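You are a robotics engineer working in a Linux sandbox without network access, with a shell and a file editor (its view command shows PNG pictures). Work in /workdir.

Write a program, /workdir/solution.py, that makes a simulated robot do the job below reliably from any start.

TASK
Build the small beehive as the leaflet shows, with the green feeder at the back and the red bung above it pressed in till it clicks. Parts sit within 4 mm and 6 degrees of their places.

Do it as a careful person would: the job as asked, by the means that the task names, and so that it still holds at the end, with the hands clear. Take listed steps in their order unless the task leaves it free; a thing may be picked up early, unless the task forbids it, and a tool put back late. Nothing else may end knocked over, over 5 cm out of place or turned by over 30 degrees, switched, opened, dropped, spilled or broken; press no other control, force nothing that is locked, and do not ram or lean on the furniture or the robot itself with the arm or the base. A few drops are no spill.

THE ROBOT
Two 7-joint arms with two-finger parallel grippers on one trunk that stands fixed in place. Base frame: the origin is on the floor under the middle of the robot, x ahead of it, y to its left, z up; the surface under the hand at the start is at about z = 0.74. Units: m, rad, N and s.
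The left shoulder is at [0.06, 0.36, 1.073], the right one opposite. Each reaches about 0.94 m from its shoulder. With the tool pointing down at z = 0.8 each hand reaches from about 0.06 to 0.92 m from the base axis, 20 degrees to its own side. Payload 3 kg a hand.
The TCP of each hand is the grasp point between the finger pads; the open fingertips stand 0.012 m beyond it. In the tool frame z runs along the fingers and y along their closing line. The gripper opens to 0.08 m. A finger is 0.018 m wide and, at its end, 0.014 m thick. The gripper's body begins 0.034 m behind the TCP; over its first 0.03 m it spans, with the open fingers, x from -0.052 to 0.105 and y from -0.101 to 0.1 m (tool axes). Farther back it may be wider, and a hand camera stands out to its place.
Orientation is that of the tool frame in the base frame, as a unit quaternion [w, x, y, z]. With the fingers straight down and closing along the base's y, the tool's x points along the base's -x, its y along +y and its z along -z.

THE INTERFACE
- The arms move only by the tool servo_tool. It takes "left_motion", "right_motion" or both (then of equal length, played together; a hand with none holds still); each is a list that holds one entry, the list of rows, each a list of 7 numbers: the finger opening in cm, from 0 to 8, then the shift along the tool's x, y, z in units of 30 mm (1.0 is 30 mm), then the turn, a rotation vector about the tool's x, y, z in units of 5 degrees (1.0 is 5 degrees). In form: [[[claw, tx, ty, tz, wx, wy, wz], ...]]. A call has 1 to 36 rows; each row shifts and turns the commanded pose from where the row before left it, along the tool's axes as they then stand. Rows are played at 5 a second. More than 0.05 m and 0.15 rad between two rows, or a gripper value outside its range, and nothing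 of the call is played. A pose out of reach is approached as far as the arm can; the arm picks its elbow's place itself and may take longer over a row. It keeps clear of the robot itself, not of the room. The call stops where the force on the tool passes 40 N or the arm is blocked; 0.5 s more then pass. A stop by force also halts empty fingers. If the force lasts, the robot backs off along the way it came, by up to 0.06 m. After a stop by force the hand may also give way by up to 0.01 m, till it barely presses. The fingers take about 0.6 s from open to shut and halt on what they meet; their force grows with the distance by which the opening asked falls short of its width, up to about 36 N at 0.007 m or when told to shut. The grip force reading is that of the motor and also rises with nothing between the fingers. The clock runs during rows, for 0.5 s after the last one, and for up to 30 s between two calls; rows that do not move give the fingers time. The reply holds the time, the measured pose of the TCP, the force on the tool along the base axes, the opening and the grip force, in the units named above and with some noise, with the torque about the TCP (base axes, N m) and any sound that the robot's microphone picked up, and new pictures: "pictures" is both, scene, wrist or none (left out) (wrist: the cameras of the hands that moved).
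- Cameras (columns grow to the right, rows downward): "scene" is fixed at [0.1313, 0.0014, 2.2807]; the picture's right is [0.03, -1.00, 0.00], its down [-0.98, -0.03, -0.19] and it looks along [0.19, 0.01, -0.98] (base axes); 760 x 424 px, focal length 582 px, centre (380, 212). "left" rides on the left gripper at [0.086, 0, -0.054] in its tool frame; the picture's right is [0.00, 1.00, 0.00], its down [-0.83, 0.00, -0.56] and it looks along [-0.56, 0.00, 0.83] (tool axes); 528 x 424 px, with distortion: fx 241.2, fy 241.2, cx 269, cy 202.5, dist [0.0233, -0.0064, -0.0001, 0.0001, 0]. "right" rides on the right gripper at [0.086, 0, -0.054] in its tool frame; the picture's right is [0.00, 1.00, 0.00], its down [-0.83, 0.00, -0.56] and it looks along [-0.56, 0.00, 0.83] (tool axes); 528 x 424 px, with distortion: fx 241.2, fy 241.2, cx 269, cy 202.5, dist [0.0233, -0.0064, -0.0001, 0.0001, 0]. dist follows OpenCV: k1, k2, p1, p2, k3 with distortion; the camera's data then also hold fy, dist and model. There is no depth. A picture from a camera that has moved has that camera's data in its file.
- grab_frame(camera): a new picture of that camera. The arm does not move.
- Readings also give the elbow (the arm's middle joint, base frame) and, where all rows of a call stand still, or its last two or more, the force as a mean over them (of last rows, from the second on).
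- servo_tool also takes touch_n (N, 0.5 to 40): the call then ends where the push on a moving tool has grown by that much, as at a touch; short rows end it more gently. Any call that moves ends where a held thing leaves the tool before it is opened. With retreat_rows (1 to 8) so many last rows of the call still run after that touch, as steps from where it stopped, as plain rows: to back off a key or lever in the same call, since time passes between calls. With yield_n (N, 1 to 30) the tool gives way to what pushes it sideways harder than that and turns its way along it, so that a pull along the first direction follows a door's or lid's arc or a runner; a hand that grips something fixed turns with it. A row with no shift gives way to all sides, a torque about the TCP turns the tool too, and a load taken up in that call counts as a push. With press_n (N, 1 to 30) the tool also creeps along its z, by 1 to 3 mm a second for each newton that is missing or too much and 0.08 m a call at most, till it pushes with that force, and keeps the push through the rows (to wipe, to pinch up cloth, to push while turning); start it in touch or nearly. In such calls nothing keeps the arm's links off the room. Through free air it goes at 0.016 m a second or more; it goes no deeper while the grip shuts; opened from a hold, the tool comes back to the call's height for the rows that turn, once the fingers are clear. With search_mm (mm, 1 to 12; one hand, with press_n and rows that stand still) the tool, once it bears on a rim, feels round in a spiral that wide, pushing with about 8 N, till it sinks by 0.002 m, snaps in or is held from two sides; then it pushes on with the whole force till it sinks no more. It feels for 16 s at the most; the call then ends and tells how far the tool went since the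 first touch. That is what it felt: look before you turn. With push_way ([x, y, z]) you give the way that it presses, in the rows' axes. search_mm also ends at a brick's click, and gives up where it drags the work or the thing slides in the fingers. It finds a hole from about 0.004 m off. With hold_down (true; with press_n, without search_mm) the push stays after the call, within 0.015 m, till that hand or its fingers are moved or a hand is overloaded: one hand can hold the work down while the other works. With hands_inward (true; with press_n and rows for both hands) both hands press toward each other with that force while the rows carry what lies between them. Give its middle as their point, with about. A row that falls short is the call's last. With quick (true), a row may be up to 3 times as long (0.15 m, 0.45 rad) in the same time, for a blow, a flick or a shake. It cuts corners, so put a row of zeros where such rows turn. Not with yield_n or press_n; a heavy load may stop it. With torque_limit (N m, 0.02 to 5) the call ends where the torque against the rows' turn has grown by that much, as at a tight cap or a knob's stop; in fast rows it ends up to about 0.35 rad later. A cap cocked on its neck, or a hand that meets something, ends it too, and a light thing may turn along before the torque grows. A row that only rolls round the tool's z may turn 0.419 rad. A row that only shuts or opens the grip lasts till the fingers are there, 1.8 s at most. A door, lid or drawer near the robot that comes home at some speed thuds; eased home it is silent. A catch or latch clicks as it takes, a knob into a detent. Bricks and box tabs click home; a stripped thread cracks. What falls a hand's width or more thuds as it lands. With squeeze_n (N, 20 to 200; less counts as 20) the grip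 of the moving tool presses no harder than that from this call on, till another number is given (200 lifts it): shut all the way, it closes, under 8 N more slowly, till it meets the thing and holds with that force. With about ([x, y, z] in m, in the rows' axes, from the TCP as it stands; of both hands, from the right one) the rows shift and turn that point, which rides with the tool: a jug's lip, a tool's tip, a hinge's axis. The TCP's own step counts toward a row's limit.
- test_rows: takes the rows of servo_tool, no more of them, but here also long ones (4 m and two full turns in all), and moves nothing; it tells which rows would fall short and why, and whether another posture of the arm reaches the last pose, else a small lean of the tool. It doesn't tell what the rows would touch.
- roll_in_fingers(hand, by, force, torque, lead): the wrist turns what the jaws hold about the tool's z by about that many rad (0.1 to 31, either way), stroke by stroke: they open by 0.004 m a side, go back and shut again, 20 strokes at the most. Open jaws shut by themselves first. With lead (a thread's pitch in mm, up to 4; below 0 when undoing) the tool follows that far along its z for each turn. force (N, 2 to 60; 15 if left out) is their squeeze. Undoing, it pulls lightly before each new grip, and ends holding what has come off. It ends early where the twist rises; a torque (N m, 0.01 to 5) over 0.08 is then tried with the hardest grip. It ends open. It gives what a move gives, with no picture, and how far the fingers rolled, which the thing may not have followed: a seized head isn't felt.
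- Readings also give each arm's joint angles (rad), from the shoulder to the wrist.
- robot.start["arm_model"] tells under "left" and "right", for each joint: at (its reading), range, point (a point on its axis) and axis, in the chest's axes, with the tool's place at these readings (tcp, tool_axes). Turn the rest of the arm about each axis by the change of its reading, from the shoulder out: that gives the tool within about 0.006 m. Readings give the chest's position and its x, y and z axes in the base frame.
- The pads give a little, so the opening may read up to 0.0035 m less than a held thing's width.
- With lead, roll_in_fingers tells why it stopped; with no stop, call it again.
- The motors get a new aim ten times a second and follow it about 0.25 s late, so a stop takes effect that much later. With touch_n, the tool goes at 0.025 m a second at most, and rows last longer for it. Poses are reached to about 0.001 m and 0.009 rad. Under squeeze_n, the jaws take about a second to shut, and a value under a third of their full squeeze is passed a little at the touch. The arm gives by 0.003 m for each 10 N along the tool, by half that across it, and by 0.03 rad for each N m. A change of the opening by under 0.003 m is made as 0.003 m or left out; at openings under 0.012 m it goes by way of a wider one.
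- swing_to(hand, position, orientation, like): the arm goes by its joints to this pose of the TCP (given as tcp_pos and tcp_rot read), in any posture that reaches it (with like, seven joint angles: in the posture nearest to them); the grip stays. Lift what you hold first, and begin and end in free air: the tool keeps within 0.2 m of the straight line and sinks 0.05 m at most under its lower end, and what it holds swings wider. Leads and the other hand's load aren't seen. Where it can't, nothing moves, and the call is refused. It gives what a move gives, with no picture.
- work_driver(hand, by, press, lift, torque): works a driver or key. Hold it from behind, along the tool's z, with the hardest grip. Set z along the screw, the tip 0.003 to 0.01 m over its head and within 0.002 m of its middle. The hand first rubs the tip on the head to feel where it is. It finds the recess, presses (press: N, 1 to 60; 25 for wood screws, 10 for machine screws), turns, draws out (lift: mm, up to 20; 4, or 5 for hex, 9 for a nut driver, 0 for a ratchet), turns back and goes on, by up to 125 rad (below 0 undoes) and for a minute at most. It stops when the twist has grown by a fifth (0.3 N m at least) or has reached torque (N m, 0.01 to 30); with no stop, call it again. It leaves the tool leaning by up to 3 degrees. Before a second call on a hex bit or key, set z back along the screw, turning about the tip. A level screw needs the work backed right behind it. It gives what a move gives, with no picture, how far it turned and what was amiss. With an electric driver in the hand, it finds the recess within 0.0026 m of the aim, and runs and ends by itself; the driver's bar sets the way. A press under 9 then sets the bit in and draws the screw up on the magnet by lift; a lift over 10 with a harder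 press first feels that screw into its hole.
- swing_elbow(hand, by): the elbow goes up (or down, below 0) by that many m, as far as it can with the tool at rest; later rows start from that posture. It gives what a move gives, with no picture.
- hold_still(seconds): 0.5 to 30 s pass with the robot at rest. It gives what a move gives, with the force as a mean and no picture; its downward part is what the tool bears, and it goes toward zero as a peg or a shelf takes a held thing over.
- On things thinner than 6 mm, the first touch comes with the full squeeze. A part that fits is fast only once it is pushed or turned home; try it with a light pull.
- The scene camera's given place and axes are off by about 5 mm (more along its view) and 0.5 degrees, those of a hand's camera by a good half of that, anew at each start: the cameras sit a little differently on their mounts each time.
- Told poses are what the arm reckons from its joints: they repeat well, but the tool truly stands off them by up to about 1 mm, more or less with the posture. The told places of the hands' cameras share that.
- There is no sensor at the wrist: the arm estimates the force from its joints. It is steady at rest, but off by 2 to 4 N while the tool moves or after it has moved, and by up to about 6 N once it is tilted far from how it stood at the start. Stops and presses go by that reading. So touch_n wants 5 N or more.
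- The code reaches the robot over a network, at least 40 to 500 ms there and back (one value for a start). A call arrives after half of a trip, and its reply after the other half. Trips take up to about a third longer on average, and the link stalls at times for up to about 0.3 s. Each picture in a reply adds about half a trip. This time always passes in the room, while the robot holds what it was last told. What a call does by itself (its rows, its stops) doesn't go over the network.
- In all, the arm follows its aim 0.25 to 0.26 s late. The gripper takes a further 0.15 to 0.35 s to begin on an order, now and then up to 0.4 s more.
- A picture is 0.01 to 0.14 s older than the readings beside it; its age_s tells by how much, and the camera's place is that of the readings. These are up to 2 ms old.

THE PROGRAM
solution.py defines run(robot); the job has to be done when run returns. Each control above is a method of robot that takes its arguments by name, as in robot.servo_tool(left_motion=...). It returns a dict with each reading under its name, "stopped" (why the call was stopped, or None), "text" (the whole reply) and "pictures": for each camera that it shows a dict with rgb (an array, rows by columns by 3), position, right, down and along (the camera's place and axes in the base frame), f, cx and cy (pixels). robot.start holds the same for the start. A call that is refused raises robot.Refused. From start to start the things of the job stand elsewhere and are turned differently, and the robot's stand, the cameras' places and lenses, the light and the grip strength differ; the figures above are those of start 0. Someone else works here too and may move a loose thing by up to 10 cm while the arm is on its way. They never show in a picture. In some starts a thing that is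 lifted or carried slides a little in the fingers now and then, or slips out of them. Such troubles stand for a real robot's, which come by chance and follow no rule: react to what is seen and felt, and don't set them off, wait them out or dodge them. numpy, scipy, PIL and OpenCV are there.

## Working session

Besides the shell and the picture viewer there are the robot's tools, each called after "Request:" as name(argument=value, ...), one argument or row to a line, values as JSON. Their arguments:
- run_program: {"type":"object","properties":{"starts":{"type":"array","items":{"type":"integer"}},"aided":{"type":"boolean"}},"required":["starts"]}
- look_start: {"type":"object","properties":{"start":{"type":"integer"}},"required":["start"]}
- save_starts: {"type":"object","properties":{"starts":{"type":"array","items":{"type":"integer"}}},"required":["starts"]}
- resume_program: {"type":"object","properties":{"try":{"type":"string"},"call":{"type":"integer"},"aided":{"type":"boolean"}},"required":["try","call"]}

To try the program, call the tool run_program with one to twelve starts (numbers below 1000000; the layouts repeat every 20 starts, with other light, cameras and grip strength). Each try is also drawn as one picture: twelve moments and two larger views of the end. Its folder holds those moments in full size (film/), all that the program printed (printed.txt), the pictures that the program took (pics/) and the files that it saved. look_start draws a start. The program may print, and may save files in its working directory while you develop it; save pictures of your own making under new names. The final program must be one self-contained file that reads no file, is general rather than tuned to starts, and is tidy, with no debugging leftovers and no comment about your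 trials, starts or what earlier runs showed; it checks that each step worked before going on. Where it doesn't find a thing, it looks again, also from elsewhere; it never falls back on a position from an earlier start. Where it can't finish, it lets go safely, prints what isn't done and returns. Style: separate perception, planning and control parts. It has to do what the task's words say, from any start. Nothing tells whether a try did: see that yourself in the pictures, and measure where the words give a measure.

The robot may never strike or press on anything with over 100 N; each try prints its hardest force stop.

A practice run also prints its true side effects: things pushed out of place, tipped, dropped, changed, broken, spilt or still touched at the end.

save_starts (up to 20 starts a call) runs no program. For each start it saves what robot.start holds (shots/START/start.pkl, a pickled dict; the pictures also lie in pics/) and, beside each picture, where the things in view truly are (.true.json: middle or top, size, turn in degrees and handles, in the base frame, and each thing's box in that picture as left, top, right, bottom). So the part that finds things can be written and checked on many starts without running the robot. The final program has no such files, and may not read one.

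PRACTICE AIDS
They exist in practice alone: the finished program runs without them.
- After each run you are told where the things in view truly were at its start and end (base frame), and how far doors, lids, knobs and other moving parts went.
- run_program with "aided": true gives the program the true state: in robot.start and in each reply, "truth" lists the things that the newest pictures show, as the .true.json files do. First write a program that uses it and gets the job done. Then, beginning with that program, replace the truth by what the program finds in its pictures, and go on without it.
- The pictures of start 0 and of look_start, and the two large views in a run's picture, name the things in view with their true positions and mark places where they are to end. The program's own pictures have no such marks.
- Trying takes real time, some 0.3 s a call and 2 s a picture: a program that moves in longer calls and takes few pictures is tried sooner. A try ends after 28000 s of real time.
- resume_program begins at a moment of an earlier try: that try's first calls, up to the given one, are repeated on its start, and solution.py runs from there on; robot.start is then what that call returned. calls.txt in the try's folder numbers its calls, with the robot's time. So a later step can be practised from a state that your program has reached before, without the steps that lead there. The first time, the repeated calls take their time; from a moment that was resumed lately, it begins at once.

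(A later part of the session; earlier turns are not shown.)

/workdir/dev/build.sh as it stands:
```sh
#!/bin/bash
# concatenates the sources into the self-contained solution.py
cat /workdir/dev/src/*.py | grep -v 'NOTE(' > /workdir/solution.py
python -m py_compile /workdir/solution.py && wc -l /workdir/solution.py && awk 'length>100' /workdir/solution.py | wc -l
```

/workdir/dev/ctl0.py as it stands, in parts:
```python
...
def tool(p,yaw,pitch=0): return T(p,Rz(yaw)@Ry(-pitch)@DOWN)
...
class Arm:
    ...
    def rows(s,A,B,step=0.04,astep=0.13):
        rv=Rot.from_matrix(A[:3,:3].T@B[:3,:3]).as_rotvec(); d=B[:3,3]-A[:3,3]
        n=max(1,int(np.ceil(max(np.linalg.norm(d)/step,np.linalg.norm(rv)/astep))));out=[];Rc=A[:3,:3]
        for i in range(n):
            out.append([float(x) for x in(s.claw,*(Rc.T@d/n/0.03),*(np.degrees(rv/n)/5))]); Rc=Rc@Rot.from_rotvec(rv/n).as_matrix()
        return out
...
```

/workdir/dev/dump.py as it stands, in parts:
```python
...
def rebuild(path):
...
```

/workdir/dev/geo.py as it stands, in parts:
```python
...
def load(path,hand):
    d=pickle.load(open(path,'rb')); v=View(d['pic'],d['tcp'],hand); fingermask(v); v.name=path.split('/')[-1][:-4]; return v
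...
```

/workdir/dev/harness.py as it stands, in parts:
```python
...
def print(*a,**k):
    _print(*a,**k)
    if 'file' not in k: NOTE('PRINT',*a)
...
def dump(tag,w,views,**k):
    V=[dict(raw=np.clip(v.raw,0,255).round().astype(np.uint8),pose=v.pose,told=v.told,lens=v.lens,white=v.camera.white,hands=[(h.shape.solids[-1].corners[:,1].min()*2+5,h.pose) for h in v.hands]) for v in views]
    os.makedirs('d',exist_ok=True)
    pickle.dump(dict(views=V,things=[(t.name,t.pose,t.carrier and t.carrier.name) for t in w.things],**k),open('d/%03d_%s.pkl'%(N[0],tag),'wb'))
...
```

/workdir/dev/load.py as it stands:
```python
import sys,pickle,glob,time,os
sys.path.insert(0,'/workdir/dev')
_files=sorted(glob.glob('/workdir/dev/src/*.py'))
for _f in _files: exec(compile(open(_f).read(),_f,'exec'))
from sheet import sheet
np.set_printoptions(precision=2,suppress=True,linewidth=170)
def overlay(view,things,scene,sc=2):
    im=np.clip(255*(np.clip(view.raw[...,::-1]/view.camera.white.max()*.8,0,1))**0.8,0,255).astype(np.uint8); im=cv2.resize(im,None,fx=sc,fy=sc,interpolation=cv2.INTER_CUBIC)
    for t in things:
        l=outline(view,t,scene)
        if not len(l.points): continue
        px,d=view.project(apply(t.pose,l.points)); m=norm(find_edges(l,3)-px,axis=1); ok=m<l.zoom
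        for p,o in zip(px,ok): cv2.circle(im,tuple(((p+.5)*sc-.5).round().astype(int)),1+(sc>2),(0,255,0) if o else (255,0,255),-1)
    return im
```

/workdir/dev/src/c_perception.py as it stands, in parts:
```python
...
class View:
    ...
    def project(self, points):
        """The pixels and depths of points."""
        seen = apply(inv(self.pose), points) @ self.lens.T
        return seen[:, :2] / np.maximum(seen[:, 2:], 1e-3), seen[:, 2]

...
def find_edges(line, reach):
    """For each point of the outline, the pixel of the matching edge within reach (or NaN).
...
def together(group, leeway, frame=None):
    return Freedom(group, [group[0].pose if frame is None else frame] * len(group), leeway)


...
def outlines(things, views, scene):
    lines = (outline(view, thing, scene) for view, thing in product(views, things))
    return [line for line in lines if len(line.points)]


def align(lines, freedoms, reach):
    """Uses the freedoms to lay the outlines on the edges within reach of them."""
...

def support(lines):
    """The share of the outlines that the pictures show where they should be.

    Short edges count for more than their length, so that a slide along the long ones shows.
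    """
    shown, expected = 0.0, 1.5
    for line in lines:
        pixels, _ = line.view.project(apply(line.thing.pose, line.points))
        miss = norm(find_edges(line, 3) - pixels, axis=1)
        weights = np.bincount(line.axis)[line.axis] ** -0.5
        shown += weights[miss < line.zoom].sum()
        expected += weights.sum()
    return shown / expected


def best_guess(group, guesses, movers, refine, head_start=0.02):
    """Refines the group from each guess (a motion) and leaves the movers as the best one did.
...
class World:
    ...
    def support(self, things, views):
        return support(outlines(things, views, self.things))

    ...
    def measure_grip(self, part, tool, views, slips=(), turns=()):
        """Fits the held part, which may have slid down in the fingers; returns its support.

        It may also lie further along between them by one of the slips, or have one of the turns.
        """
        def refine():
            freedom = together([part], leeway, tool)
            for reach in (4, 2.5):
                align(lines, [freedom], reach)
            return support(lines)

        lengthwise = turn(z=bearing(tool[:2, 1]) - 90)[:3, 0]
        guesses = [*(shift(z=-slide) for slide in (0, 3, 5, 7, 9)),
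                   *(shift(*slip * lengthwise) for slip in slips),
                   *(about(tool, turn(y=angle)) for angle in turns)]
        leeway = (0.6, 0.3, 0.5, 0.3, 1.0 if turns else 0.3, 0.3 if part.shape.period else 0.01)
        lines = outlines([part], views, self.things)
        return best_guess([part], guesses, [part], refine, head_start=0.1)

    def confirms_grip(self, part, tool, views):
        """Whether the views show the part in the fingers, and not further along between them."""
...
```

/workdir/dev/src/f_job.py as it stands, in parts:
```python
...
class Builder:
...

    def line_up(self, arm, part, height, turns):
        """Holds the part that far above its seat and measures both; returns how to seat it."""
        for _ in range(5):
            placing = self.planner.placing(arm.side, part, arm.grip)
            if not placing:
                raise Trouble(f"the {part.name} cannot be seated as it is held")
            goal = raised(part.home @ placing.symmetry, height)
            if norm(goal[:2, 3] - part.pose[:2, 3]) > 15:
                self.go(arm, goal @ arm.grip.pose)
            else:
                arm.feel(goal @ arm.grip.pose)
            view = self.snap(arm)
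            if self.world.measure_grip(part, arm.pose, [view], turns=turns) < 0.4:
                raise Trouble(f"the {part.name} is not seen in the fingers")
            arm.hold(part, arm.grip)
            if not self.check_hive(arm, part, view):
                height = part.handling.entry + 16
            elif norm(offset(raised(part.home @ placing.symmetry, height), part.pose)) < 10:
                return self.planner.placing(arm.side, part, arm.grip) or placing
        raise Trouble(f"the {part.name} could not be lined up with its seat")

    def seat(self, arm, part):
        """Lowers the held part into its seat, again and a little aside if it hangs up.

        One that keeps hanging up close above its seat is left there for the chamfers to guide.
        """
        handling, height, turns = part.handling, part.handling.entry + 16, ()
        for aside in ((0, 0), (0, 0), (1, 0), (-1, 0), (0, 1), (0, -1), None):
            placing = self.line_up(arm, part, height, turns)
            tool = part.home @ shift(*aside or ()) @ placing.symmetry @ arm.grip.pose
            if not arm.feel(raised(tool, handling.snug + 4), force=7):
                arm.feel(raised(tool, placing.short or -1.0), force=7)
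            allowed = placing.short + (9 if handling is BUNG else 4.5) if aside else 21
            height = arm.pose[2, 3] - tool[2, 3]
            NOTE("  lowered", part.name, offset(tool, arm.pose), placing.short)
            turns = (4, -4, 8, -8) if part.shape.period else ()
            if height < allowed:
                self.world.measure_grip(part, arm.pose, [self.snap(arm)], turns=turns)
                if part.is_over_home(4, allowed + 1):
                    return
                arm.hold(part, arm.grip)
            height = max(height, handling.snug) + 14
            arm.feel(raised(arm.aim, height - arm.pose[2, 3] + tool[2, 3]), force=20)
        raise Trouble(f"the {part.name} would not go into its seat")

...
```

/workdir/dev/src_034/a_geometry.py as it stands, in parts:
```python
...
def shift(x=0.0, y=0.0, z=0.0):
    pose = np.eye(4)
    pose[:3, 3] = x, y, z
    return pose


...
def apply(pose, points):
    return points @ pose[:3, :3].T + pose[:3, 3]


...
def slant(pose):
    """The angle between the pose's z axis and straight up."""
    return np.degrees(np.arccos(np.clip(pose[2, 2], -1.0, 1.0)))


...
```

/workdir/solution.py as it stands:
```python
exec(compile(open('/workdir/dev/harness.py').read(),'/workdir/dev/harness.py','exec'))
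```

```bash
cd /workdir/dev; cat > t_slide2.py <<'E'
"""profile of fit quality against slide, at the grip and at the first line-up"""
import sys; __name__='x'
exec(open('/workdir/dev/dump.py').read())
out=pickle.load(open('slide.pkl','rb')); res=[]
def profile(f,pose=None):
    w,V,t,d=rebuild(f); tool=d['tool']; t.pose=p0=d['before'][d['i']]
    lines=outlines([t],V,w.things); rows=[]
    leeway=(0.6,0.3,0.05,0.3,0.3,0.3 if t.shape.period else 0.01)
    for s in range(-4,11):
        t.pose=shift(z=-s)@p0; fr=together([t],leeway,tool)
        for reach in (4,2.5): align(lines,[fr],reach)
        M=[]
        for line in lines:
            px,_=line.view.project(apply(t.pose,line.points)); miss=norm(find_edges(line,3)-px,axis=1)
            M.append(np.c_[miss,line.zoom,np.bincount(line.axis)[line.axis]**-0.5])
        rows.append(np.vstack(M) if M else np.zeros((0,3)))
    return rows
prev=None
for o in out:
    f,name,e0,e,z,tl=o
    if name in('comb frame','feeder') and prev and prev[1]==name and prev[4]<830 and 940<z<975 and int(os.path.basename(f)[:3])-int(os.path.basename(prev[0])[:3])<=7 and (tl or 0)<3:
        res.append((f,name,prev[2],e0,e,profile(prev[0]),profile(f)))
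    prev=o
pickle.dump(res,open('slide2.pkl','wb')); print(len(res))
E
time python t_slide2.py
```

```text
228
real	1m1.692s
user	1m0.139s
sys	0m1.038s
```

```bash
cd /workdir/dev; cat > t_slide3.py <<'E'
import pickle,numpy as np
np.set_printoptions(precision=2,suppress=True,linewidth=200)
R=pickle.load(open('slide2.pkl','rb')); S=np.arange(-4,11)
def prof(rows,fn): return np.array([np.nansum(M[:,2]*fn(M[:,0],M[:,1]))/(1.5+M[:,2].sum()) for M in rows])
fns={'hard':lambda m,z:m<z,'quad':lambda m,z:np.maximum(0,1-(m/z)**2),'lin':lambda m,z:np.maximum(0,1-m/z),'g1':lambda m,z:np.exp(-m**2/2),'g.7':lambda m,z:np.exp(-m**2),'g.5':lambda m,z:np.exp(-2*m**2)}
true=np.array([r[3][2] for r in R]); big=true>3.3; small=abs(true)<2
print('n',len(R),'slid',big.sum(),'still',small.sum())
e=np.array([r[4][2] for r in R]); print('as run: err big',np.sort(e[big]),'small p99',np.percentile(abs(e[small]),[50,90,99,100]))
for n,fn in fns.items():
    P=np.array([prof(r[6],fn) for r in R]); G=np.array([prof(r[5],fn) for r in R])
    est=S[P.argmax(1)]; g=S[G.argmax(1)]; gain=P.max(1)-P[:,4]
    print(n,'abs: err small',np.percentile(est[small]-true[small],[1,10,50,90,99]),'big',np.sort(est[big]-true[big]).round(0))
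    print('    grip',np.percentile(g-np.array([r[2][2] for r in R]),[1,10,50,90,99]),'gain small',np.percentile(gain[small],[50,90,99,100]),'big',np.sort(gain[big]))
E
python t_slide3.py
```

```text
n 228 slid 12 still 210
as run: err big [-1.2   0.08  0.61  0.65  1.02  1.08  1.83  2.1   3.5   4.24  4.97  6.22] small p99 [0.41 1.06 2.19 3.88]
hard abs: err small [-3.94 -2.76 -0.91  1.37  2.9 ] big [-3. -2. -2. -1. -1. -1. -1. -1.  0.  1.  1.  2.]
    grip [-4.27 -3.1  -1.35  0.7   2.21] gain small [0.   0.03 0.13 0.16] big [0.06 0.08 0.14 0.18 0.22 0.22 0.23 0.23 0.25 0.29 0.4  0.41]
quad abs: err small [-2.93 -1.27 -0.11  0.98  1.46] big [-1. -1. -1. -1. -1.  0.  0.  0.  1.  1.  1.  1.]
    grip [-2.88 -1.07  0.31  1.26  2.05] gain small [0.   0.02 0.16 0.2 ] big [0.03 0.21 0.23 0.23 0.23 0.26 0.29 0.31 0.31 0.32 0.4  0.43]
lin abs: err small [-3.12 -1.2  -0.12  0.88  1.44] big [-1. -1. -1. -1. -1. -0.  0.  1.  1.  1.  1.  1.]
    grip [-3.14 -1.5   0.34  1.35  1.98] gain small [0.   0.04 0.17 0.2 ] big [0.03 0.21 0.22 0.22 0.23 0.25 0.3  0.31 0.34 0.35 0.36 0.41]
g1 abs: err small [-2.9  -1.04  0.03  1.13  1.45] big [-1. -1. -1. -1. -0.  0.  0.  1.  1.  1.  1.  1.]
    grip [-3.31 -1.5   0.4   1.35  2.06] gain small [0.   0.03 0.16 0.27] big [0.05 0.19 0.21 0.25 0.25 0.3  0.31 0.32 0.34 0.34 0.36 0.41]
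g.7 abs: err small [-3.12 -1.05 -0.03  1.08  1.44] big [-1. -1. -1. -1. -1. -0.  0.  1.  1.  1.  1.  1.]
    grip [-3.29 -1.53  0.4   1.39  2.12] gain small [0.   0.05 0.2  0.3 ] big [0.06 0.21 0.23 0.26 0.27 0.34 0.34 0.34 0.36 0.41 0.41 0.42]
g.5 abs: err small [-3.12 -1.06 -0.1   1.03  1.44] big [-1. -1. -1. -1. -1. -0.  0.  1.  1.  1.  1.  1.]
    grip [-3.29 -1.78  0.33  1.3   2.22] gain small [0.   0.07 0.22 0.26] big [0.07 0.22 0.25 0.26 0.27 0.31 0.34 0.37 0.39 0.41 0.43 0.44]
```

```bash
cd /workdir/dev; cp -r src src_039; python - <<'E'
p='src/c_perception.py'; s=open(p).read()
s=s.replace('''def support(lines):
    """The share of the outlines that the pictures show where they should be.

    Short edges count for more than their length, so that a slide along the long ones shows.
    """''','''def support(lines, graded=False):
    """The share of the outlines that the pictures show where they should be.

    Short edges count for more than their length, so that a slide along the long ones shows.
    If graded, an edge counts the less the further off it lies.
    """''')
s=s.replace('''        miss = norm(find_edges(line, 3) - pixels, axis=1)
        weights = np.bincount(line.axis)[line.axis] ** -0.5
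        shown += weights[miss < line.zoom].sum()
''','''        miss = norm(find_edges(line, 3) - pixels, axis=1) / line.zoom
        weights = np.bincount(line.axis)[line.axis] ** -0.5
        shown += (weights * (1 - graded * miss ** 2))[miss < 1].sum()
''')
s=s.replace('''                align(lines, [freedom], reach)
            return support(lines)
''','''                align(lines, [freedom], reach)
            return support(lines, graded=True)
''')
s=s.replace('''        return best_guess([part], guesses, [part], refine, head_start=0.1)
''','''        best_guess([part], guesses, [part], refine, head_start=0.1)
        return support(lines)
''')
open(p,'w').write(s)
E
cat > t_slide4.py <<'E'
"""refit all held dumps from their 'before' poses with the present code (or SRC) and compare with truth"""
import sys; _a=sys.argv[1:]; __name__='x'
exec(open('/workdir/dev/dump.py').read())
out=pickle.load(open('slide.pkl','rb')); res=[]; prev=None
for o in out:
    f,name,e0,e,z,tl=o
    if name=='frame stand' or (tl or 0)>12: continue
    w,V,t,d=rebuild(f); tool=d['tool']; c=t.middle+tool[:3,:3]@e
    t.pose=d['before'][d['i']]; n=int(os.path.basename(f)[:3])
    kind='grip' if not prev or prev[1]!=name or n-prev[0]>12 or os.path.dirname(f)!=prev[3] else {'grip':'first'}.get(prev[2],'later')
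    prev=n,name,kind,os.path.dirname(f)
    r=w.measure_grip(t,tool,V,turns=(4,-4,8,-8) if kind=='later' and t.shape.period else ())
    res.append((f,name,kind,e0,(c-t.middle)@tool[:3,:3],r,slant(t.pose),tl))
pickle.dump(res,open(_a[0],'wb'))
E
head -8 load.py; (python t_slide4.py new.pkl &  sed "s#/workdir/dev/dump.py#/workdir/dev/dump_old.py#" t_slide4.py > t_slide4o.py; sed "s#load.py#load_old.py#" dump.py > dump_old.py; sed "s#dev/src/#dev/src_039/#" load.py > load_old.py; python t_slide4o.py old.pkl; wait)
cat > t_slide5.py <<'E'
import pickle,sys,numpy as np
np.set_printoptions(precision=1,suppress=True,linewidth=200)
for fn in sys.argv[1:]:
    R=pickle.load(open(fn,'rb')); print(fn)
    for kind in('first','later'):
      for name in sorted({r[1] for r in R}):
        Q=[r for r in R if r[1]==name and r[2]==kind]; E=np.array([r[4] for r in Q]); S=np.array([r[5] for r in Q])
        print('  %-6s%-15s n %3d'%(kind,name,len(Q)),'p90',np.percentile(abs(E),90,0),'max',abs(E).max(0),'z>2.8: %d'%(abs(E[:,2])>2.8).sum(),'x>3: %d'%(abs(E[:,0])>3).sum(),'support min %.2f <.4: %d'%(S.min(),(S<.4).sum()))
E
python t_slide5.py old.pkl new.pkl
```

```text
import sys,pickle,glob,time,os
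sys.path.insert(0,'/workdir/dev')
_files=sorted(glob.glob('/workdir/dev/src/*.py'))
for _f in _files: exec(compile(open(_f).read(),_f,'exec'))
from sheet import sheet
np.set_printoptions(precision=2,suppress=True,linewidth=170)
def overlay(view,things,scene,sc=2):
    im=np.clip(255*(np.clip(view.raw[...,::-1]/view.camera.white.max()*.8,0,1))**0.8,0,255).astype(np.uint8); im=cv2.resize(im,None,fx=sc,fy=sc,interpolation=cv2.INTER_CUBIC)
old.pkl
  first body            n  54 p90 [1.2 0.9 1.2] max [1.8 1.7 1.6] z>2.8: 0 x>3: 0 support min 0.76 <.4: 0
  first bung            n  42 p90 [1.1 0.9 0.8] max [2.4 1.6 1. ] z>2.8: 0 x>3: 0 support min 0.68 <.4: 0
  first comb frame      n 192 p90 [1.5 0.8 1.2] max [5.  3.2 6.2] z>2.8: 7 x>3: 2 support min 0.00 <.4: 1
  first crown board     n  55 p90 [1.4 0.8 1. ] max [1.9 1.4 1.5] z>2.8: 0 x>3: 0 support min 0.66 <.4: 0
  first entrance block  n  55 p90 [1.5 1.  0.8] max [3.  1.5 4.8] z>2.8: 2 x>3: 0 support min 0.55 <.4: 0
  first feeder          n  52 p90 [1.2 0.8 1.3] max [1.4 1.2 2.6] z>2.8: 0 x>3: 0 support min 0.80 <.4: 0
  first queen cage      n  40 p90 [1.5 0.7 1. ] max [2.2 1.1 1.8] z>2.8: 0 x>3: 0 support min 0.48 <.4: 0
  first roof            n  39 p90 [1.4 1.  0.8] max [1.9 1.5 1. ] z>2.8: 0 x>3: 0 support min 0.81 <.4: 0
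  later body            n  52 p90 [1.2 0.8 1.1] max [1.5 1.4 1.9] z>2.8: 0 x>3: 0 support min 0.78 <.4: 0
  later bung            n  41 p90 [1.5 1.  1.1] max [2.1 1.3 1.2] z>2.8: 0 x>3: 0 support min 0.44 <.4: 0
  later comb frame      n 218 p90 [2.5 0.9 1.6] max [6.3 1.4 5.5] z>2.8: 14 x>3: 17 support min 0.53 <.4: 0
  later crown board     n  55 p90 [1.6 1.  0.8] max [2.3 1.3 1.9] z>2.8: 0 x>3: 0 support min 0.69 <.4: 0
  later entrance block  n  68 p90 [1.5 1.  1. ] max [8.9 1.5 1.5] z>2.8: 0 x>3: 1 support min 0.00 <.4: 1
  later feeder          n  52 p90 [1.6 1.  1.4] max [2.1 1.4 3.3] z>2.8: 1 x>3: 0 support min 0.57 <.4: 0
  later queen cage      n  39 p90 [1.3 0.9 1. ] max [2.1 1.2 2.1] z>2.8: 0 x>3: 0 support min 0.35 <.4: 2
  later roof            n  49 p90 [5.7 0.9 1.1] max [6.1 1.9 1.5] z>2.8: 0 x>3: 10 support min 0.80 <.4: 0
new.pkl
  first body            n  54 p90 [1.2 0.9 1.2] max [1.8 1.7 1.6] z>2.8: 0 x>3: 0 support min 0.77 <.4: 0
  first bung            n  42 p90 [1.1 0.9 0.8] max [2.4 1.6 1. ] z>2.8: 0 x>3: 0 support min 0.68 <.4: 0
  first comb frame      n 192 p90 [1.5 0.8 1.1] max [5.  3.2 5. ] z>2.8: 2 x>3: 2 support min 0.00 <.4: 1
  first crown board     n  55 p90 [1.4 0.8 1. ] max [1.9 1.4 1.5] z>2.8: 0 x>3: 0 support min 0.66 <.4: 0
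  first entrance block  n  55 p90 [1.5 1.  0.8] max [3.  1.5 4.3] z>2.8: 2 x>3: 0 support min 0.55 <.4: 0
  first feeder          n  52 p90 [1.2 0.8 1.3] max [1.4 1.2 2.6] z>2.8: 0 x>3: 0 support min 0.80 <.4: 0
  first queen cage      n  40 p90 [1.5 0.7 1.1] max [2.2 1.1 2.3] z>2.8: 0 x>3: 0 support min 0.48 <.4: 0
  first roof            n  39 p90 [1.4 1.  0.8] max [1.9 1.5 1. ] z>2.8: 0 x>3: 0 support min 0.81 <.4: 0
  later body            n  52 p90 [1.2 0.8 1.1] max [1.5 1.4 1.9] z>2.8: 0 x>3: 0 support min 0.78 <.4: 0
  later bung            n  41 p90 [1.5 1.  1.1] max [2.1 1.3 1.2] z>2.8: 0 x>3: 0 support min 0.44 <.4: 0
  later comb frame      n 218 p90 [2.3 0.9 1.6] max [6.8 1.4 5.6] z>2.8: 14 x>3: 15 support min 0.41 <.4: 0
  later crown board     n  55 p90 [1.6 1.  0.8] max [2.3 1.3 1.9] z>2.8: 0 x>3: 0 support min 0.69 <.4: 0
  later entrance block  n  68 p90 [1.5 1.  1. ] max [8.9 1.5 1.4] z>2.8: 0 x>3: 1 support min 0.00 <.4: 1
  later feeder          n  52 p90 [1.6 1.  1.4] max [2.1 1.4 3.3] z>2.8: 1 x>3: 0 support min 0.57 <.4: 0
  later queen cage      n  39 p90 [1.4 0.9 1.1] max [ 2.1  1.2 10.4] z>2.8: 1 x>3: 0 support min 0.33 <.4: 2
  later roof            n  49 p90 [5.7 0.9 1.1] max [6.1 1.9 1.5] z>2.8: 0 x>3: 10 support min 0.80 <.4: 0
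```

```bash
cd /workdir/dev; python - <<'E'
import pickle,numpy as np
np.set_printoptions(precision=1,suppress=True,linewidth=200)
R=pickle.load(open('new.pkl','rb')); A={o[0]:o for o in pickle.load(open('slide.pkl','rb'))}
for f,name,kind,e0,e,r,sl,tl in R:
    if kind!='grip' and (abs(e[0])>3 or abs(e[2])>2.8 or r<.4): print(f[8:].replace('_held.pkl','').replace('/d/',' '),name[:8],kind,'before',e0,'asrun',A[f][3],'new',e,r.__round__(2),'slant %.1f/%s'%(sl,tl),'z %.0f'%A[f][4])
E
```

```text
020_start16 088 entrance first before [-0.9  0.2 12.5] asrun [-2.9  0.7  4.8] new [-2.7  0.7  2.9] 0.55 slant 0.4/9 z 810
020_start16 274 comb fra first before [-3.8  0.4 -1.7] asrun [-3.6  0.3 -1.6] new [-3.9  0.3 -1.6] 0.54 slant 0.4/1 z 881
020_start16 279 comb fra later before [-4.   0.7 -1.9] asrun [-3.8  0.3 -1.7] new [-3.8  0.3 -1.7] 0.57 slant 0.1/1 z 881
020_start16 284 comb fra later before [-4.1 -0.1 -1.6] asrun [-3.9 -0.1 -1.5] new [-3.9 -0.1 -1.5] 0.57 slant 0.4/1 z 883
020_start16 289 comb fra later before [-4.2 -0.5 -1.6] asrun [-4.1 -0.5 -1.6] new [-4.1 -0.5 -1.6] 0.58 slant 0.2/1 z 881
020_start16 294 comb fra later before [-4.  -0.1 -1.4] asrun [-3.8 -0.2 -1.3] new [-3.8 -0.2 -1.3] 0.59 slant 0.2/1 z 882
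020_start16 299 comb fra later before [-4.4  0.4 -1.3] asrun [-4.5  0.4 -1.3] new [-4.5  0.4 -1.3] 0.61 slant 0.3/2 z 882
020_start16 302 comb fra later before [-4.5  0.2 -1.5] asrun [-6.1  0.1 -5.8] new [-4.9  0.1 -1.5] 0.83 slant 0.4/2 z 857
020_start18 236 comb fra first before [-5.5  0.2  1. ] asrun [-5.1  0.2  0.9] new [-5.   0.2  0.9] 0.62 slant 0.2/0 z 957
020_start18 241 comb fra later before [-4.9  0.1  1.6] asrun [0.6 0.5 5.5] new [-1.7  0.5  3.8] 0.67 slant 5.2/0 z 887
020_start18 243 comb fra later before [ 0.4 -0.2  5.5] asrun [-0.1 -0.1  5.2] new [ 0.  -0.1  5.3] 0.71 slant 0.5/7 z 882
020_start18 248 comb fra later before [-4.2  0.4  0.6] asrun [-3.6  0.2  1.1] new [-1.3  0.2  3.2] 0.69 slant 4.8/1 z 883
020_start18 253 comb fra later before [-5.2 -0.2  0.7] asrun [-4.8 -0.3  1. ] new [-2.3 -0.3  3.2] 0.65 slant 3.9/0 z 883
020_start18 258 comb fra later before [-4.4 -0.3  1.1] asrun [-4.  -0.   1.3] new [-4.  -0.1  1.3] 0.6 slant 0.6/1 z 883
020_start18 263 comb fra later before [-4.9  0.  -0.3] asrun [-4.5 -0.1 -0.2] new [-4.4 -0.1 -0.1] 0.66 slant 0.1/0 z 883
020_start18 268 comb fra later before [-4.3 -0.1 -0.1] asrun [-4.  -0.1  0. ] new [-4.  -0.1  0. ] 0.63 slant 0.3/0 z 883
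020_start18 271 comb fra later before [-4.7 -0.6 -1.2] asrun [-4.2 -0.5 -4.3] new [-4.7 -0.5 -1.3] 0.52 slant 0.4/1 z 861
020_start6 395 comb fra first before [-0.5  0.4  1. ] asrun [-3.5  0.4 -0.8] new [-0.5  0.4  1. ] 0.0 slant 0.2/0 z 843
021_start114 311 queen ca later before [-0.4 -0.7 -0.8] asrun [ 0.  -0.6 -0.4] new [ 0.  -0.6 -0.4] 0.35 slant 0.1/0 z 883
021_start115 188 comb fra later before [ 0.6 -0.2  3.4] asrun [ 1.7 -0.3  3. ] new [ 1.7 -0.3  3. ] 0.82 slant 1.3/0 z 847
021_start115 209 comb fra first before [-0.  -0.3  5.1] asrun [ 0.1 -0.2  5. ] new [ 0.1 -0.2  5. ] 0.81 slant 0.7/0 z 956
021_start115 212 comb fra later before [0.3 0.  4.8] asrun [2.1 0.1 4.2] new [2.1 0.1 4.2] 0.9 slant 1.9/0 z 860
028_start6 493 comb fra first before [2.4 0.  3. ] asrun [2.3 0.1 3. ] new [2.2 0.1 3. ] 0.87 slant 0.1/3 z 860
034_start211 154 comb fra later before [ 0.2 -1.  -3.3] asrun [-1.2 -1.  -3.1] new [-1.2 -1.  -3.1] 0.84 slant 1.6/0 z 844
035_start213 134 entrance later before [-1.5  0.4 -0.3] asrun [-1.5  0.4 -0.3] new [-1.5  0.4 -0.3] 0.0 slant 0.6/0 z 775
035_start214 163 entrance first before [-2.1  0.4 -1.4] asrun [-1.9  0.4 -1.6] new [-3.   0.4 -4.3] 0.79 slant 0.2/4 z 816
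039_start220 187 comb fra later before [-0.4 -0.1  5.8] asrun [ 1.2 -0.1  5.2] new [ 1.2 -0.1  5.2] 0.89 slant 2.1/1 z 882
039_start220 193 comb fra later before [ 0.4 -0.5  5.1] asrun [ 0.5 -0.5  4.8] new [ 0.5 -0.5  4.8] 0.82 slant 0.4/2 z 883
039_start220 196 comb fra later before [-1.   0.3  4.5] asrun [0.3 0.2 4.1] new [0.3 0.2 4.1] 0.86 slant 1.9/0 z 848
039_start237 335 queen ca later before [-1.6  0.9 -1.1] asrun [ -2.    0.9 -10.4] new [ -2.    0.9 -10.4] 0.33 slant 0.3/1 z 873
018_start12 339 roof later before [ 4.6  0.5 -0.8] asrun [ 6.   0.3 -0.8] new [ 6.1  0.2 -0.8] 0.9 slant 1.7/2 z 927
018_start12 342 roof later before [ 5.8  0.2 -1.2] asrun [ 5.7  0.4 -1.5] new [ 5.7  0.4 -1.5] 0.87 slant 0.3/0 z 952
018_start12 346 roof later before [ 4.4  0.1 -1.6] asrun [ 5.9 -0.1 -1.4] new [ 5.9 -0.1 -1.4] 0.89 slant 1.9/2 z 928
018_start12 349 roof later before [ 5.2 -0.1 -0.6] asrun [ 5.3  0.1 -0.6] new [ 5.3  0.1 -0.6] 0.9 slant 0.2/0 z 953
018_start12 353 roof later before [ 4.4 -0.9 -1.1] asrun [ 5.7 -0.6 -1. ] new [ 5.8 -0.6 -1. ] 0.85 slant 1.9/2 z 928
018_start12 356 roof later before [ 5.3  0.4 -1.1] asrun [ 5.3  0.2 -0.9] new [ 5.4  0.2 -0.9] 0.86 slant 0.3/0 z 954
018_start12 360 roof later before [ 5.  -0.3 -0.3] asrun [ 6.  -0.5 -0.4] new [ 6.1 -0.5 -0.4] 0.86 slant 1.6/2 z 927
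018_start12 363 roof later before [ 5.4 -0.6 -1.1] asrun [ 5.4 -0.5 -0.9] new [ 5.4 -0.5 -0.9] 0.9 slant 0.3/0 z 953
018_start12 369 roof later before [ 3.9  0.2 -0.7] asrun [ 5.8  0.1 -0.9] new [ 5.9  0.1 -0.9] 0.9 slant 2.6/3 z 954
018_start12 373 roof later before [ 4.4 -0.3 -0.7] asrun [ 5.5  0.1 -0.5] new [ 5.5  0.1 -0.5] 0.9 slant 1.3/1 z 927
018_start17 203 comb fra later before [ 3.9  0.1 -3.7] asrun [ 3.3 -0.2 -3.1] new [-6.4  0.1 -5.6] 0.61 slant 8.1/0 z 883
018_start17 208 comb fra later before [ 3.9  0.1 -3.7] asrun [ 3.3  0.6 -2.9] new [-6.3  0.6 -5.5] 0.69 slant 8.0/1 z 883
018_start17 213 comb fra later before [ 3.2  0.4 -2.2] asrun [ 5.7  0.3 -0.5] new [-2.2  0.4 -3.3] 0.63 slant 4.0/0 z 885
018_start17 223 comb fra later before [ 4.3  0.3 -2.1] asrun [ 3.2  0.2 -1.6] new [-5.6  0.3 -4.1] 0.65 slant 7.4/1 z 883
018_start2 104 feeder later before [1.5 0.2 3.7] asrun [1.7 0.6 2.7] new [2.1 0.6 3.3] 0.9 slant 1.0/1 z 861
018_start6 052 entrance later before [-8.2  0.8 -0.3] asrun [ 0.1  0.6 -0.9] new [-8.9  0.6 -0.8] 0.75 slant 0.7/2 z 816
018_start8 257 comb fra later before [-7.9 -0.1 -2.2] asrun [-3.6 -0.1 -1.8] new [-6.8 -0.1 -2.3] 0.68 slant 0.6/9 z 956
018_start8 261 comb fra later before [-3.8 -0.  -1.9] asrun [-4.4  0.1 -1.8] new [-4.1  0.  -2. ] 0.73 slant 0.1/7 z 927
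```

```bash
cd /workdir/dev; sed "s/turns=(4,-4,8,-8) if kind=='later' and t.shape.period else ())/turns=(4,-4,8,-8) if kind=='later' and t.shape.period else (),slips=(4,-4) if kind!='grip' and t.shape.period else ())/" t_slide4.py > t_slide4b.py; python t_slide4b.py new2.pkl; python - <<'E'
import pickle,numpy as np
np.set_printoptions(precision=1,suppress=True,linewidth=200)
for a,b in zip(pickle.load(open('new.pkl','rb')),pickle.load(open('new2.pkl','rb'))):
    if abs(a[4]-b[4]).max()>.6: print(a[0][8:].replace('_held.pkl','').replace('/d/',' '),a[1][:8],a[2],'before',a[3],'new',a[4],round(a[5],2),'slips',b[4],round(b[5],2),'slant %.1f/%s'%(b[6],b[7]))
E
```

```text
020_start0 219 comb fra first before [ 0.5 -0.5  0.9] new [ 0.5 -0.5  0.9] 0.52 slips [ 4.5 -0.5  0.9] 0.67 slant 0.2/0
020_start16 274 comb fra first before [-3.8  0.4 -1.7] new [-3.9  0.3 -1.6] 0.54 slips [ 0.1  0.5 -1.6] 0.86 slant 0.6/1
020_start16 279 comb fra later before [-4.   0.7 -1.9] new [-3.8  0.3 -1.7] 0.57 slips [-0.1  0.6 -1.7] 0.88 slant 0.6/1
020_start16 284 comb fra later before [-4.1 -0.1 -1.6] new [-3.9 -0.1 -1.5] 0.57 slips [-0.1  0.1 -1.5] 0.85 slant 0.4/1
020_start16 289 comb fra later before [-4.2 -0.5 -1.6] new [-4.1 -0.5 -1.6] 0.58 slips [-0.3 -0.3 -1.5] 0.85 slant 0.3/1
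020_start16 294 comb fra later before [-4.  -0.1 -1.4] new [-3.8 -0.2 -1.3] 0.59 slips [-0.   0.  -1.2] 0.86 slant 0.4/1
020_start16 299 comb fra later before [-4.4  0.4 -1.3] new [-4.5  0.4 -1.3] 0.61 slips [-0.7  0.6 -1.2] 0.84 slant 0.5/2
020_start18 236 comb fra first before [-5.5  0.2  1. ] new [-5.   0.2  0.9] 0.62 slips [0.  0.3 1.4] 0.91 slant 0.4/0
020_start18 241 comb fra later before [-4.9  0.1  1.6] new [-1.7  0.5  3.8] 0.67 slips [-0.6  0.5  1.6] 0.9 slant 0.3/0
020_start18 248 comb fra later before [-4.2  0.4  0.6] new [-1.3  0.2  3.2] 0.69 slips [0.3 0.2 1.4] 0.9 slant 0.9/1
020_start18 253 comb fra later before [-5.2 -0.2  0.7] new [-2.3 -0.3  3.2] 0.65 slips [-0.8 -0.2  1.4] 0.89 slant 0.2/0
020_start18 258 comb fra later before [-4.4 -0.3  1.1] new [-4.  -0.1  1.3] 0.6 slips [-0.1  0.1  1.7] 0.9 slant 0.6/1
020_start18 263 comb fra later before [-4.9  0.  -0.3] new [-4.4 -0.1 -0.1] 0.66 slips [-0.2 -0.   0.8] 0.9 slant 0.2/0
020_start18 268 comb fra later before [-4.3 -0.1 -0.1] new [-4.  -0.1  0. ] 0.63 slips [ 0.3 -0.1  1. ] 0.9 slant 0.2/0
020_start18 271 comb fra later before [-4.7 -0.6 -1.2] new [-4.7 -0.5 -1.3] 0.52 slips [ 0.1 -0.5  0.1] 0.89 slant 0.8/1
020_start2 240 comb fra later before [1.2 0.  0.4] new [1.5 0.1 0.5] 0.65 slips [ 5.   0.1 -0.4] 0.8 slant 0.3/0
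020_start6 395 comb fra first before [-0.5  0.4  1. ] new [-0.5  0.4  1. ] 0.0 slips [3.5 0.4 1. ] 0.49 slant 0.2/0
021_start114 177 comb fra later before [ 0.3  0.3 -0.7] new [-2.5  0.3 -2.3] 0.57 slips [ 4.4  0.3 -0.7] 0.57 slant 0.1/0
021_start116 155 comb fra later before [1.1 0.5 0.8] new [1.1 0.4 0.8] 0.41 slips [5.1 0.4 0.8] 0.62 slant 0.1/0
021_start119 078 body first before [0.8 0.3 0.1] new [ 0.5  0.1 -0.2] 0.83 slips [-0.1 -0.1  0.2] 0.91 slant 0.1/0
034_start208 204 comb fra first before [0.  0.5 1.1] new [0.1 0.8 1.2] 0.77 slips [-3.1  0.7  0.6] 0.74 slant 0.3/0
035_start214 443 comb fra later before [ 0.7  0.3 -0.2] new [-2.1  0.3 -1.9] 0.57 slips [ 4.7  0.3 -0.2] 0.57 slant 0.3/0
039_start236 183 comb fra later before [ 0.5 -0.2  0. ] new [-2.5 -0.3 -1.6] 0.57 slips [ 4.5 -0.4  0.1] 0.57 slant 0.2/0
018_start17 203 comb fra later before [ 3.9  0.1 -3.7] new [-6.4  0.1 -5.6] 0.61 slips [-0.8  0.1 -1.6] 0.61 slant 1.6/0
```

```bash
cd /workdir/dev; python - <<'E'
p='src/f_job.py'; s=open(p).read()
s=s.replace('''    def line_up(self, arm, part, height, turns):
        """Holds the part that far above its seat and measures both; returns how to seat it."""
''','''    def line_up(self, arm, part, height, slips, turns):
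        """Holds the part that far above its seat and measures both; returns how to seat it."""
''')
s=s.replace('''            if self.world.measure_grip(part, arm.pose, [view], turns=turns) < 0.4:''','''            if self.world.measure_grip(part, arm.pose, [view], slips, turns) < 0.4:''')
s=s.replace('''        handling, height, turns = part.handling, part.handling.entry + 16, ()
''','''        handling, height, slips, turns = part.handling, part.handling.entry + 16, (), ()
''')
s=s.replace('''self.line_up(arm, part, height, turns)''','''self.line_up(arm, part, height, slips, turns)''')
s=s.replace('''            turns = (4, -4, 8, -8) if part.shape.period else ()
''','''            if part.shape.period:  # The touch may have moved it in the fingers.
                slips, turns = (4, -4), (4, -4, 8, -8)
''')
open(p,'w').write(s)
E
grep -n "def seat" -A26 src/f_job.py; cat t_out.py; cat t_dbg.py
```

```text
387:    def seat(self, arm, part):
388-        """Lowers the held part into its seat, again and a little aside if it hangs up.
389-
390-        One that keeps hanging up close above its seat is left there for the chamfers to guide.
391-        """
392-        handling, height, slips, turns = part.handling, part.handling.entry + 16, (), ()
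393-        for aside in ((0, 0), (0, 0), (1, 0), (-1, 0), (0, 1), (0, -1), None):
394-            placing = self.line_up(arm, part, height, slips, turns)
395-            tool = part.home @ shift(*aside or ()) @ placing.symmetry @ arm.grip.pose
396-            if not arm.feel(raised(tool, handling.snug + 4), force=7):
397-                arm.feel(raised(tool, placing.short or -1.0), force=7)
398-            allowed = placing.short + (9 if handling is BUNG else 4.5) if aside else 21
399-            height = arm.pose[2, 3] - tool[2, 3]
400-            NOTE("  lowered", part.name, offset(tool, arm.pose), placing.short)
401-            if part.shape.period:  # The touch may have moved it in the fingers.
402-                slips, turns = (4, -4), (4, -4, 8, -8)
403-            if height < allowed:
404-                self.world.measure_grip(part, arm.pose, [self.snap(arm)], turns=turns)
405-                if part.is_over_home(4, allowed + 1):
406-                    return
407-                arm.hold(part, arm.grip)
408-            height = max(height, handling.snug) + 14
409-            arm.feel(raised(arm.aim, height - arm.pose[2, 3] + tool[2, 3]), force=20)
410-        raise Trouble(f"the {part.name} would not go into its seat")
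411-
412-    def inspect(self, arm, part, pose):
413-        """Looks from above and from the side how a part lies that should be at this pose."""
import sys; _a=sys.argv[1:]
exec(open('/workdir/dev/load.py').read()); import re
h=open('/workdir/dev/harness.py').read(); exec(h[h.index('def restore'):h.index('def _snapwrap')])
class Rb: start=pickle.load(open('/workdir/shots/0/start.pkl','rb'))
ims=[]
for a in _a:
    run,n=a.split(':'); b=Builder(Rb); part=restore(b,glob.glob('/workdir/runs/%s/d/%03d_state_*.pkl'%(run,int(n)))[0]); P=b.planner; w=b.world; out=[]; t0=time.time()
    im=cv2.cvtColor(cv2.resize(w.usable.astype(np.uint8)*90,None,fx=3,fy=3,interpolation=0),cv2.COLOR_GRAY2BGR); px=lambda p:((p[...,:2]-w.AREA[:2])*.6).astype(np.int32)
    def draw(t,c): cv2.polylines(im,[cv2.convexHull(px(apply(t.pose,t.shape.corners)))],True,c)
    for t in w.things: draw(t,(0,0,255) if t is part else (255,160,0))
    for k in range(4):
        if g:=P.grasp(part): out.append('GRASP %s %.1f'%(g.side,g.cost)); break
        sl=P.room_for(part) or P.way_out(part)
        if not sl: out.append('NONE'); break
        tool=sl.part.pose@sl.grasp.grip.pose; out.append('%s w%d lean%d %s'%(sl.part.name,sl.grasp.grip.width,180-slant(tool),(sl.part.pose[:3,:3]@sl.step[:3])[:2].round()))
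        cv2.line(im,*map(tuple,px(apply(tool,np.array([[0,-100,0],[0,100,0.]]))).tolist()),(255,255,255))
        w.shove(sl.part,sl.part.pose@motion(sl.step)); draw(sl.part,(0,255,0))
    print(a,part.name,'slant %d z %d'%(slant(part.pose),part.middle[2]),out,'%.0fs'%(time.time()-t0))
    im=np.ascontiguousarray(im[::-1][30:630,40:460]); cv2.putText(im,a[4:],(5,20),0,.6,(0,255,255),2); ims.append(im)
while len(ims)%5: ims.append(ims[0]*0)
cv2.imwrite('/workdir/v/a.png',np.vstack([np.hstack(ims[i:i+5]) for i in range(0,len(ims),5)]))
exec(open('/workdir/dev/t_out.py').read().split('ims=[]')[0])
import collections
def why(b,part,grips):
    w=b.world; c=collections.Counter(); own=cloud_of([part]); oth=b.planner._cloud_near(part.middle,[part]); best=-9
    for g in grips:
        tool=part.pose@g.pose
        k='lean' if lean_cost(tool)==np.inf else 'table' if lowest_point(tool,g.opening)<w.table+1 else 'own' if clearance(tool,g.opening,own)<.5 else 'others' if clearance(tool,g.opening,oth)<1 else 'ok'; c[k]+=1
    H=b.planner.holds(part,grips); print(part.name,dict(c),len(H),[(h.side,round(float(h.cost),1),round(180-slant(part.pose@h.grip.pose))) for h in H[:4]]); return H
def st(a):
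    b=Builder(Rb); return b,restore(b,glob.glob('/workdir/runs/020_start%s/d/%03d_state_*.pkl'%a)[0])
if __name__=='__main__':
    b,part=st((6,426)); why(b,part,fingertip_grips(part)); why(b,b.stand,b.stand.handling.grips); print([t.name for t in b.planner._movable_near(part)])
    b,part=st((14,404)); H=why(b,part,fingertip_grips(part)); print(apply(inv(b.floor.pose),part.middle))
    b,part=st((1,96)); H=why(b,part,part.handling.pinches); print(part.pose[:3,:3]);print([(b.planner.placing(h.side,part,h.grip),b.planner.handover(h.side,part,h.grip)) for h in H[:4]])
```

```bash
cd /workdir/dev; ./build.sh
```

```text
2072 /workdir/solution.py
0
```

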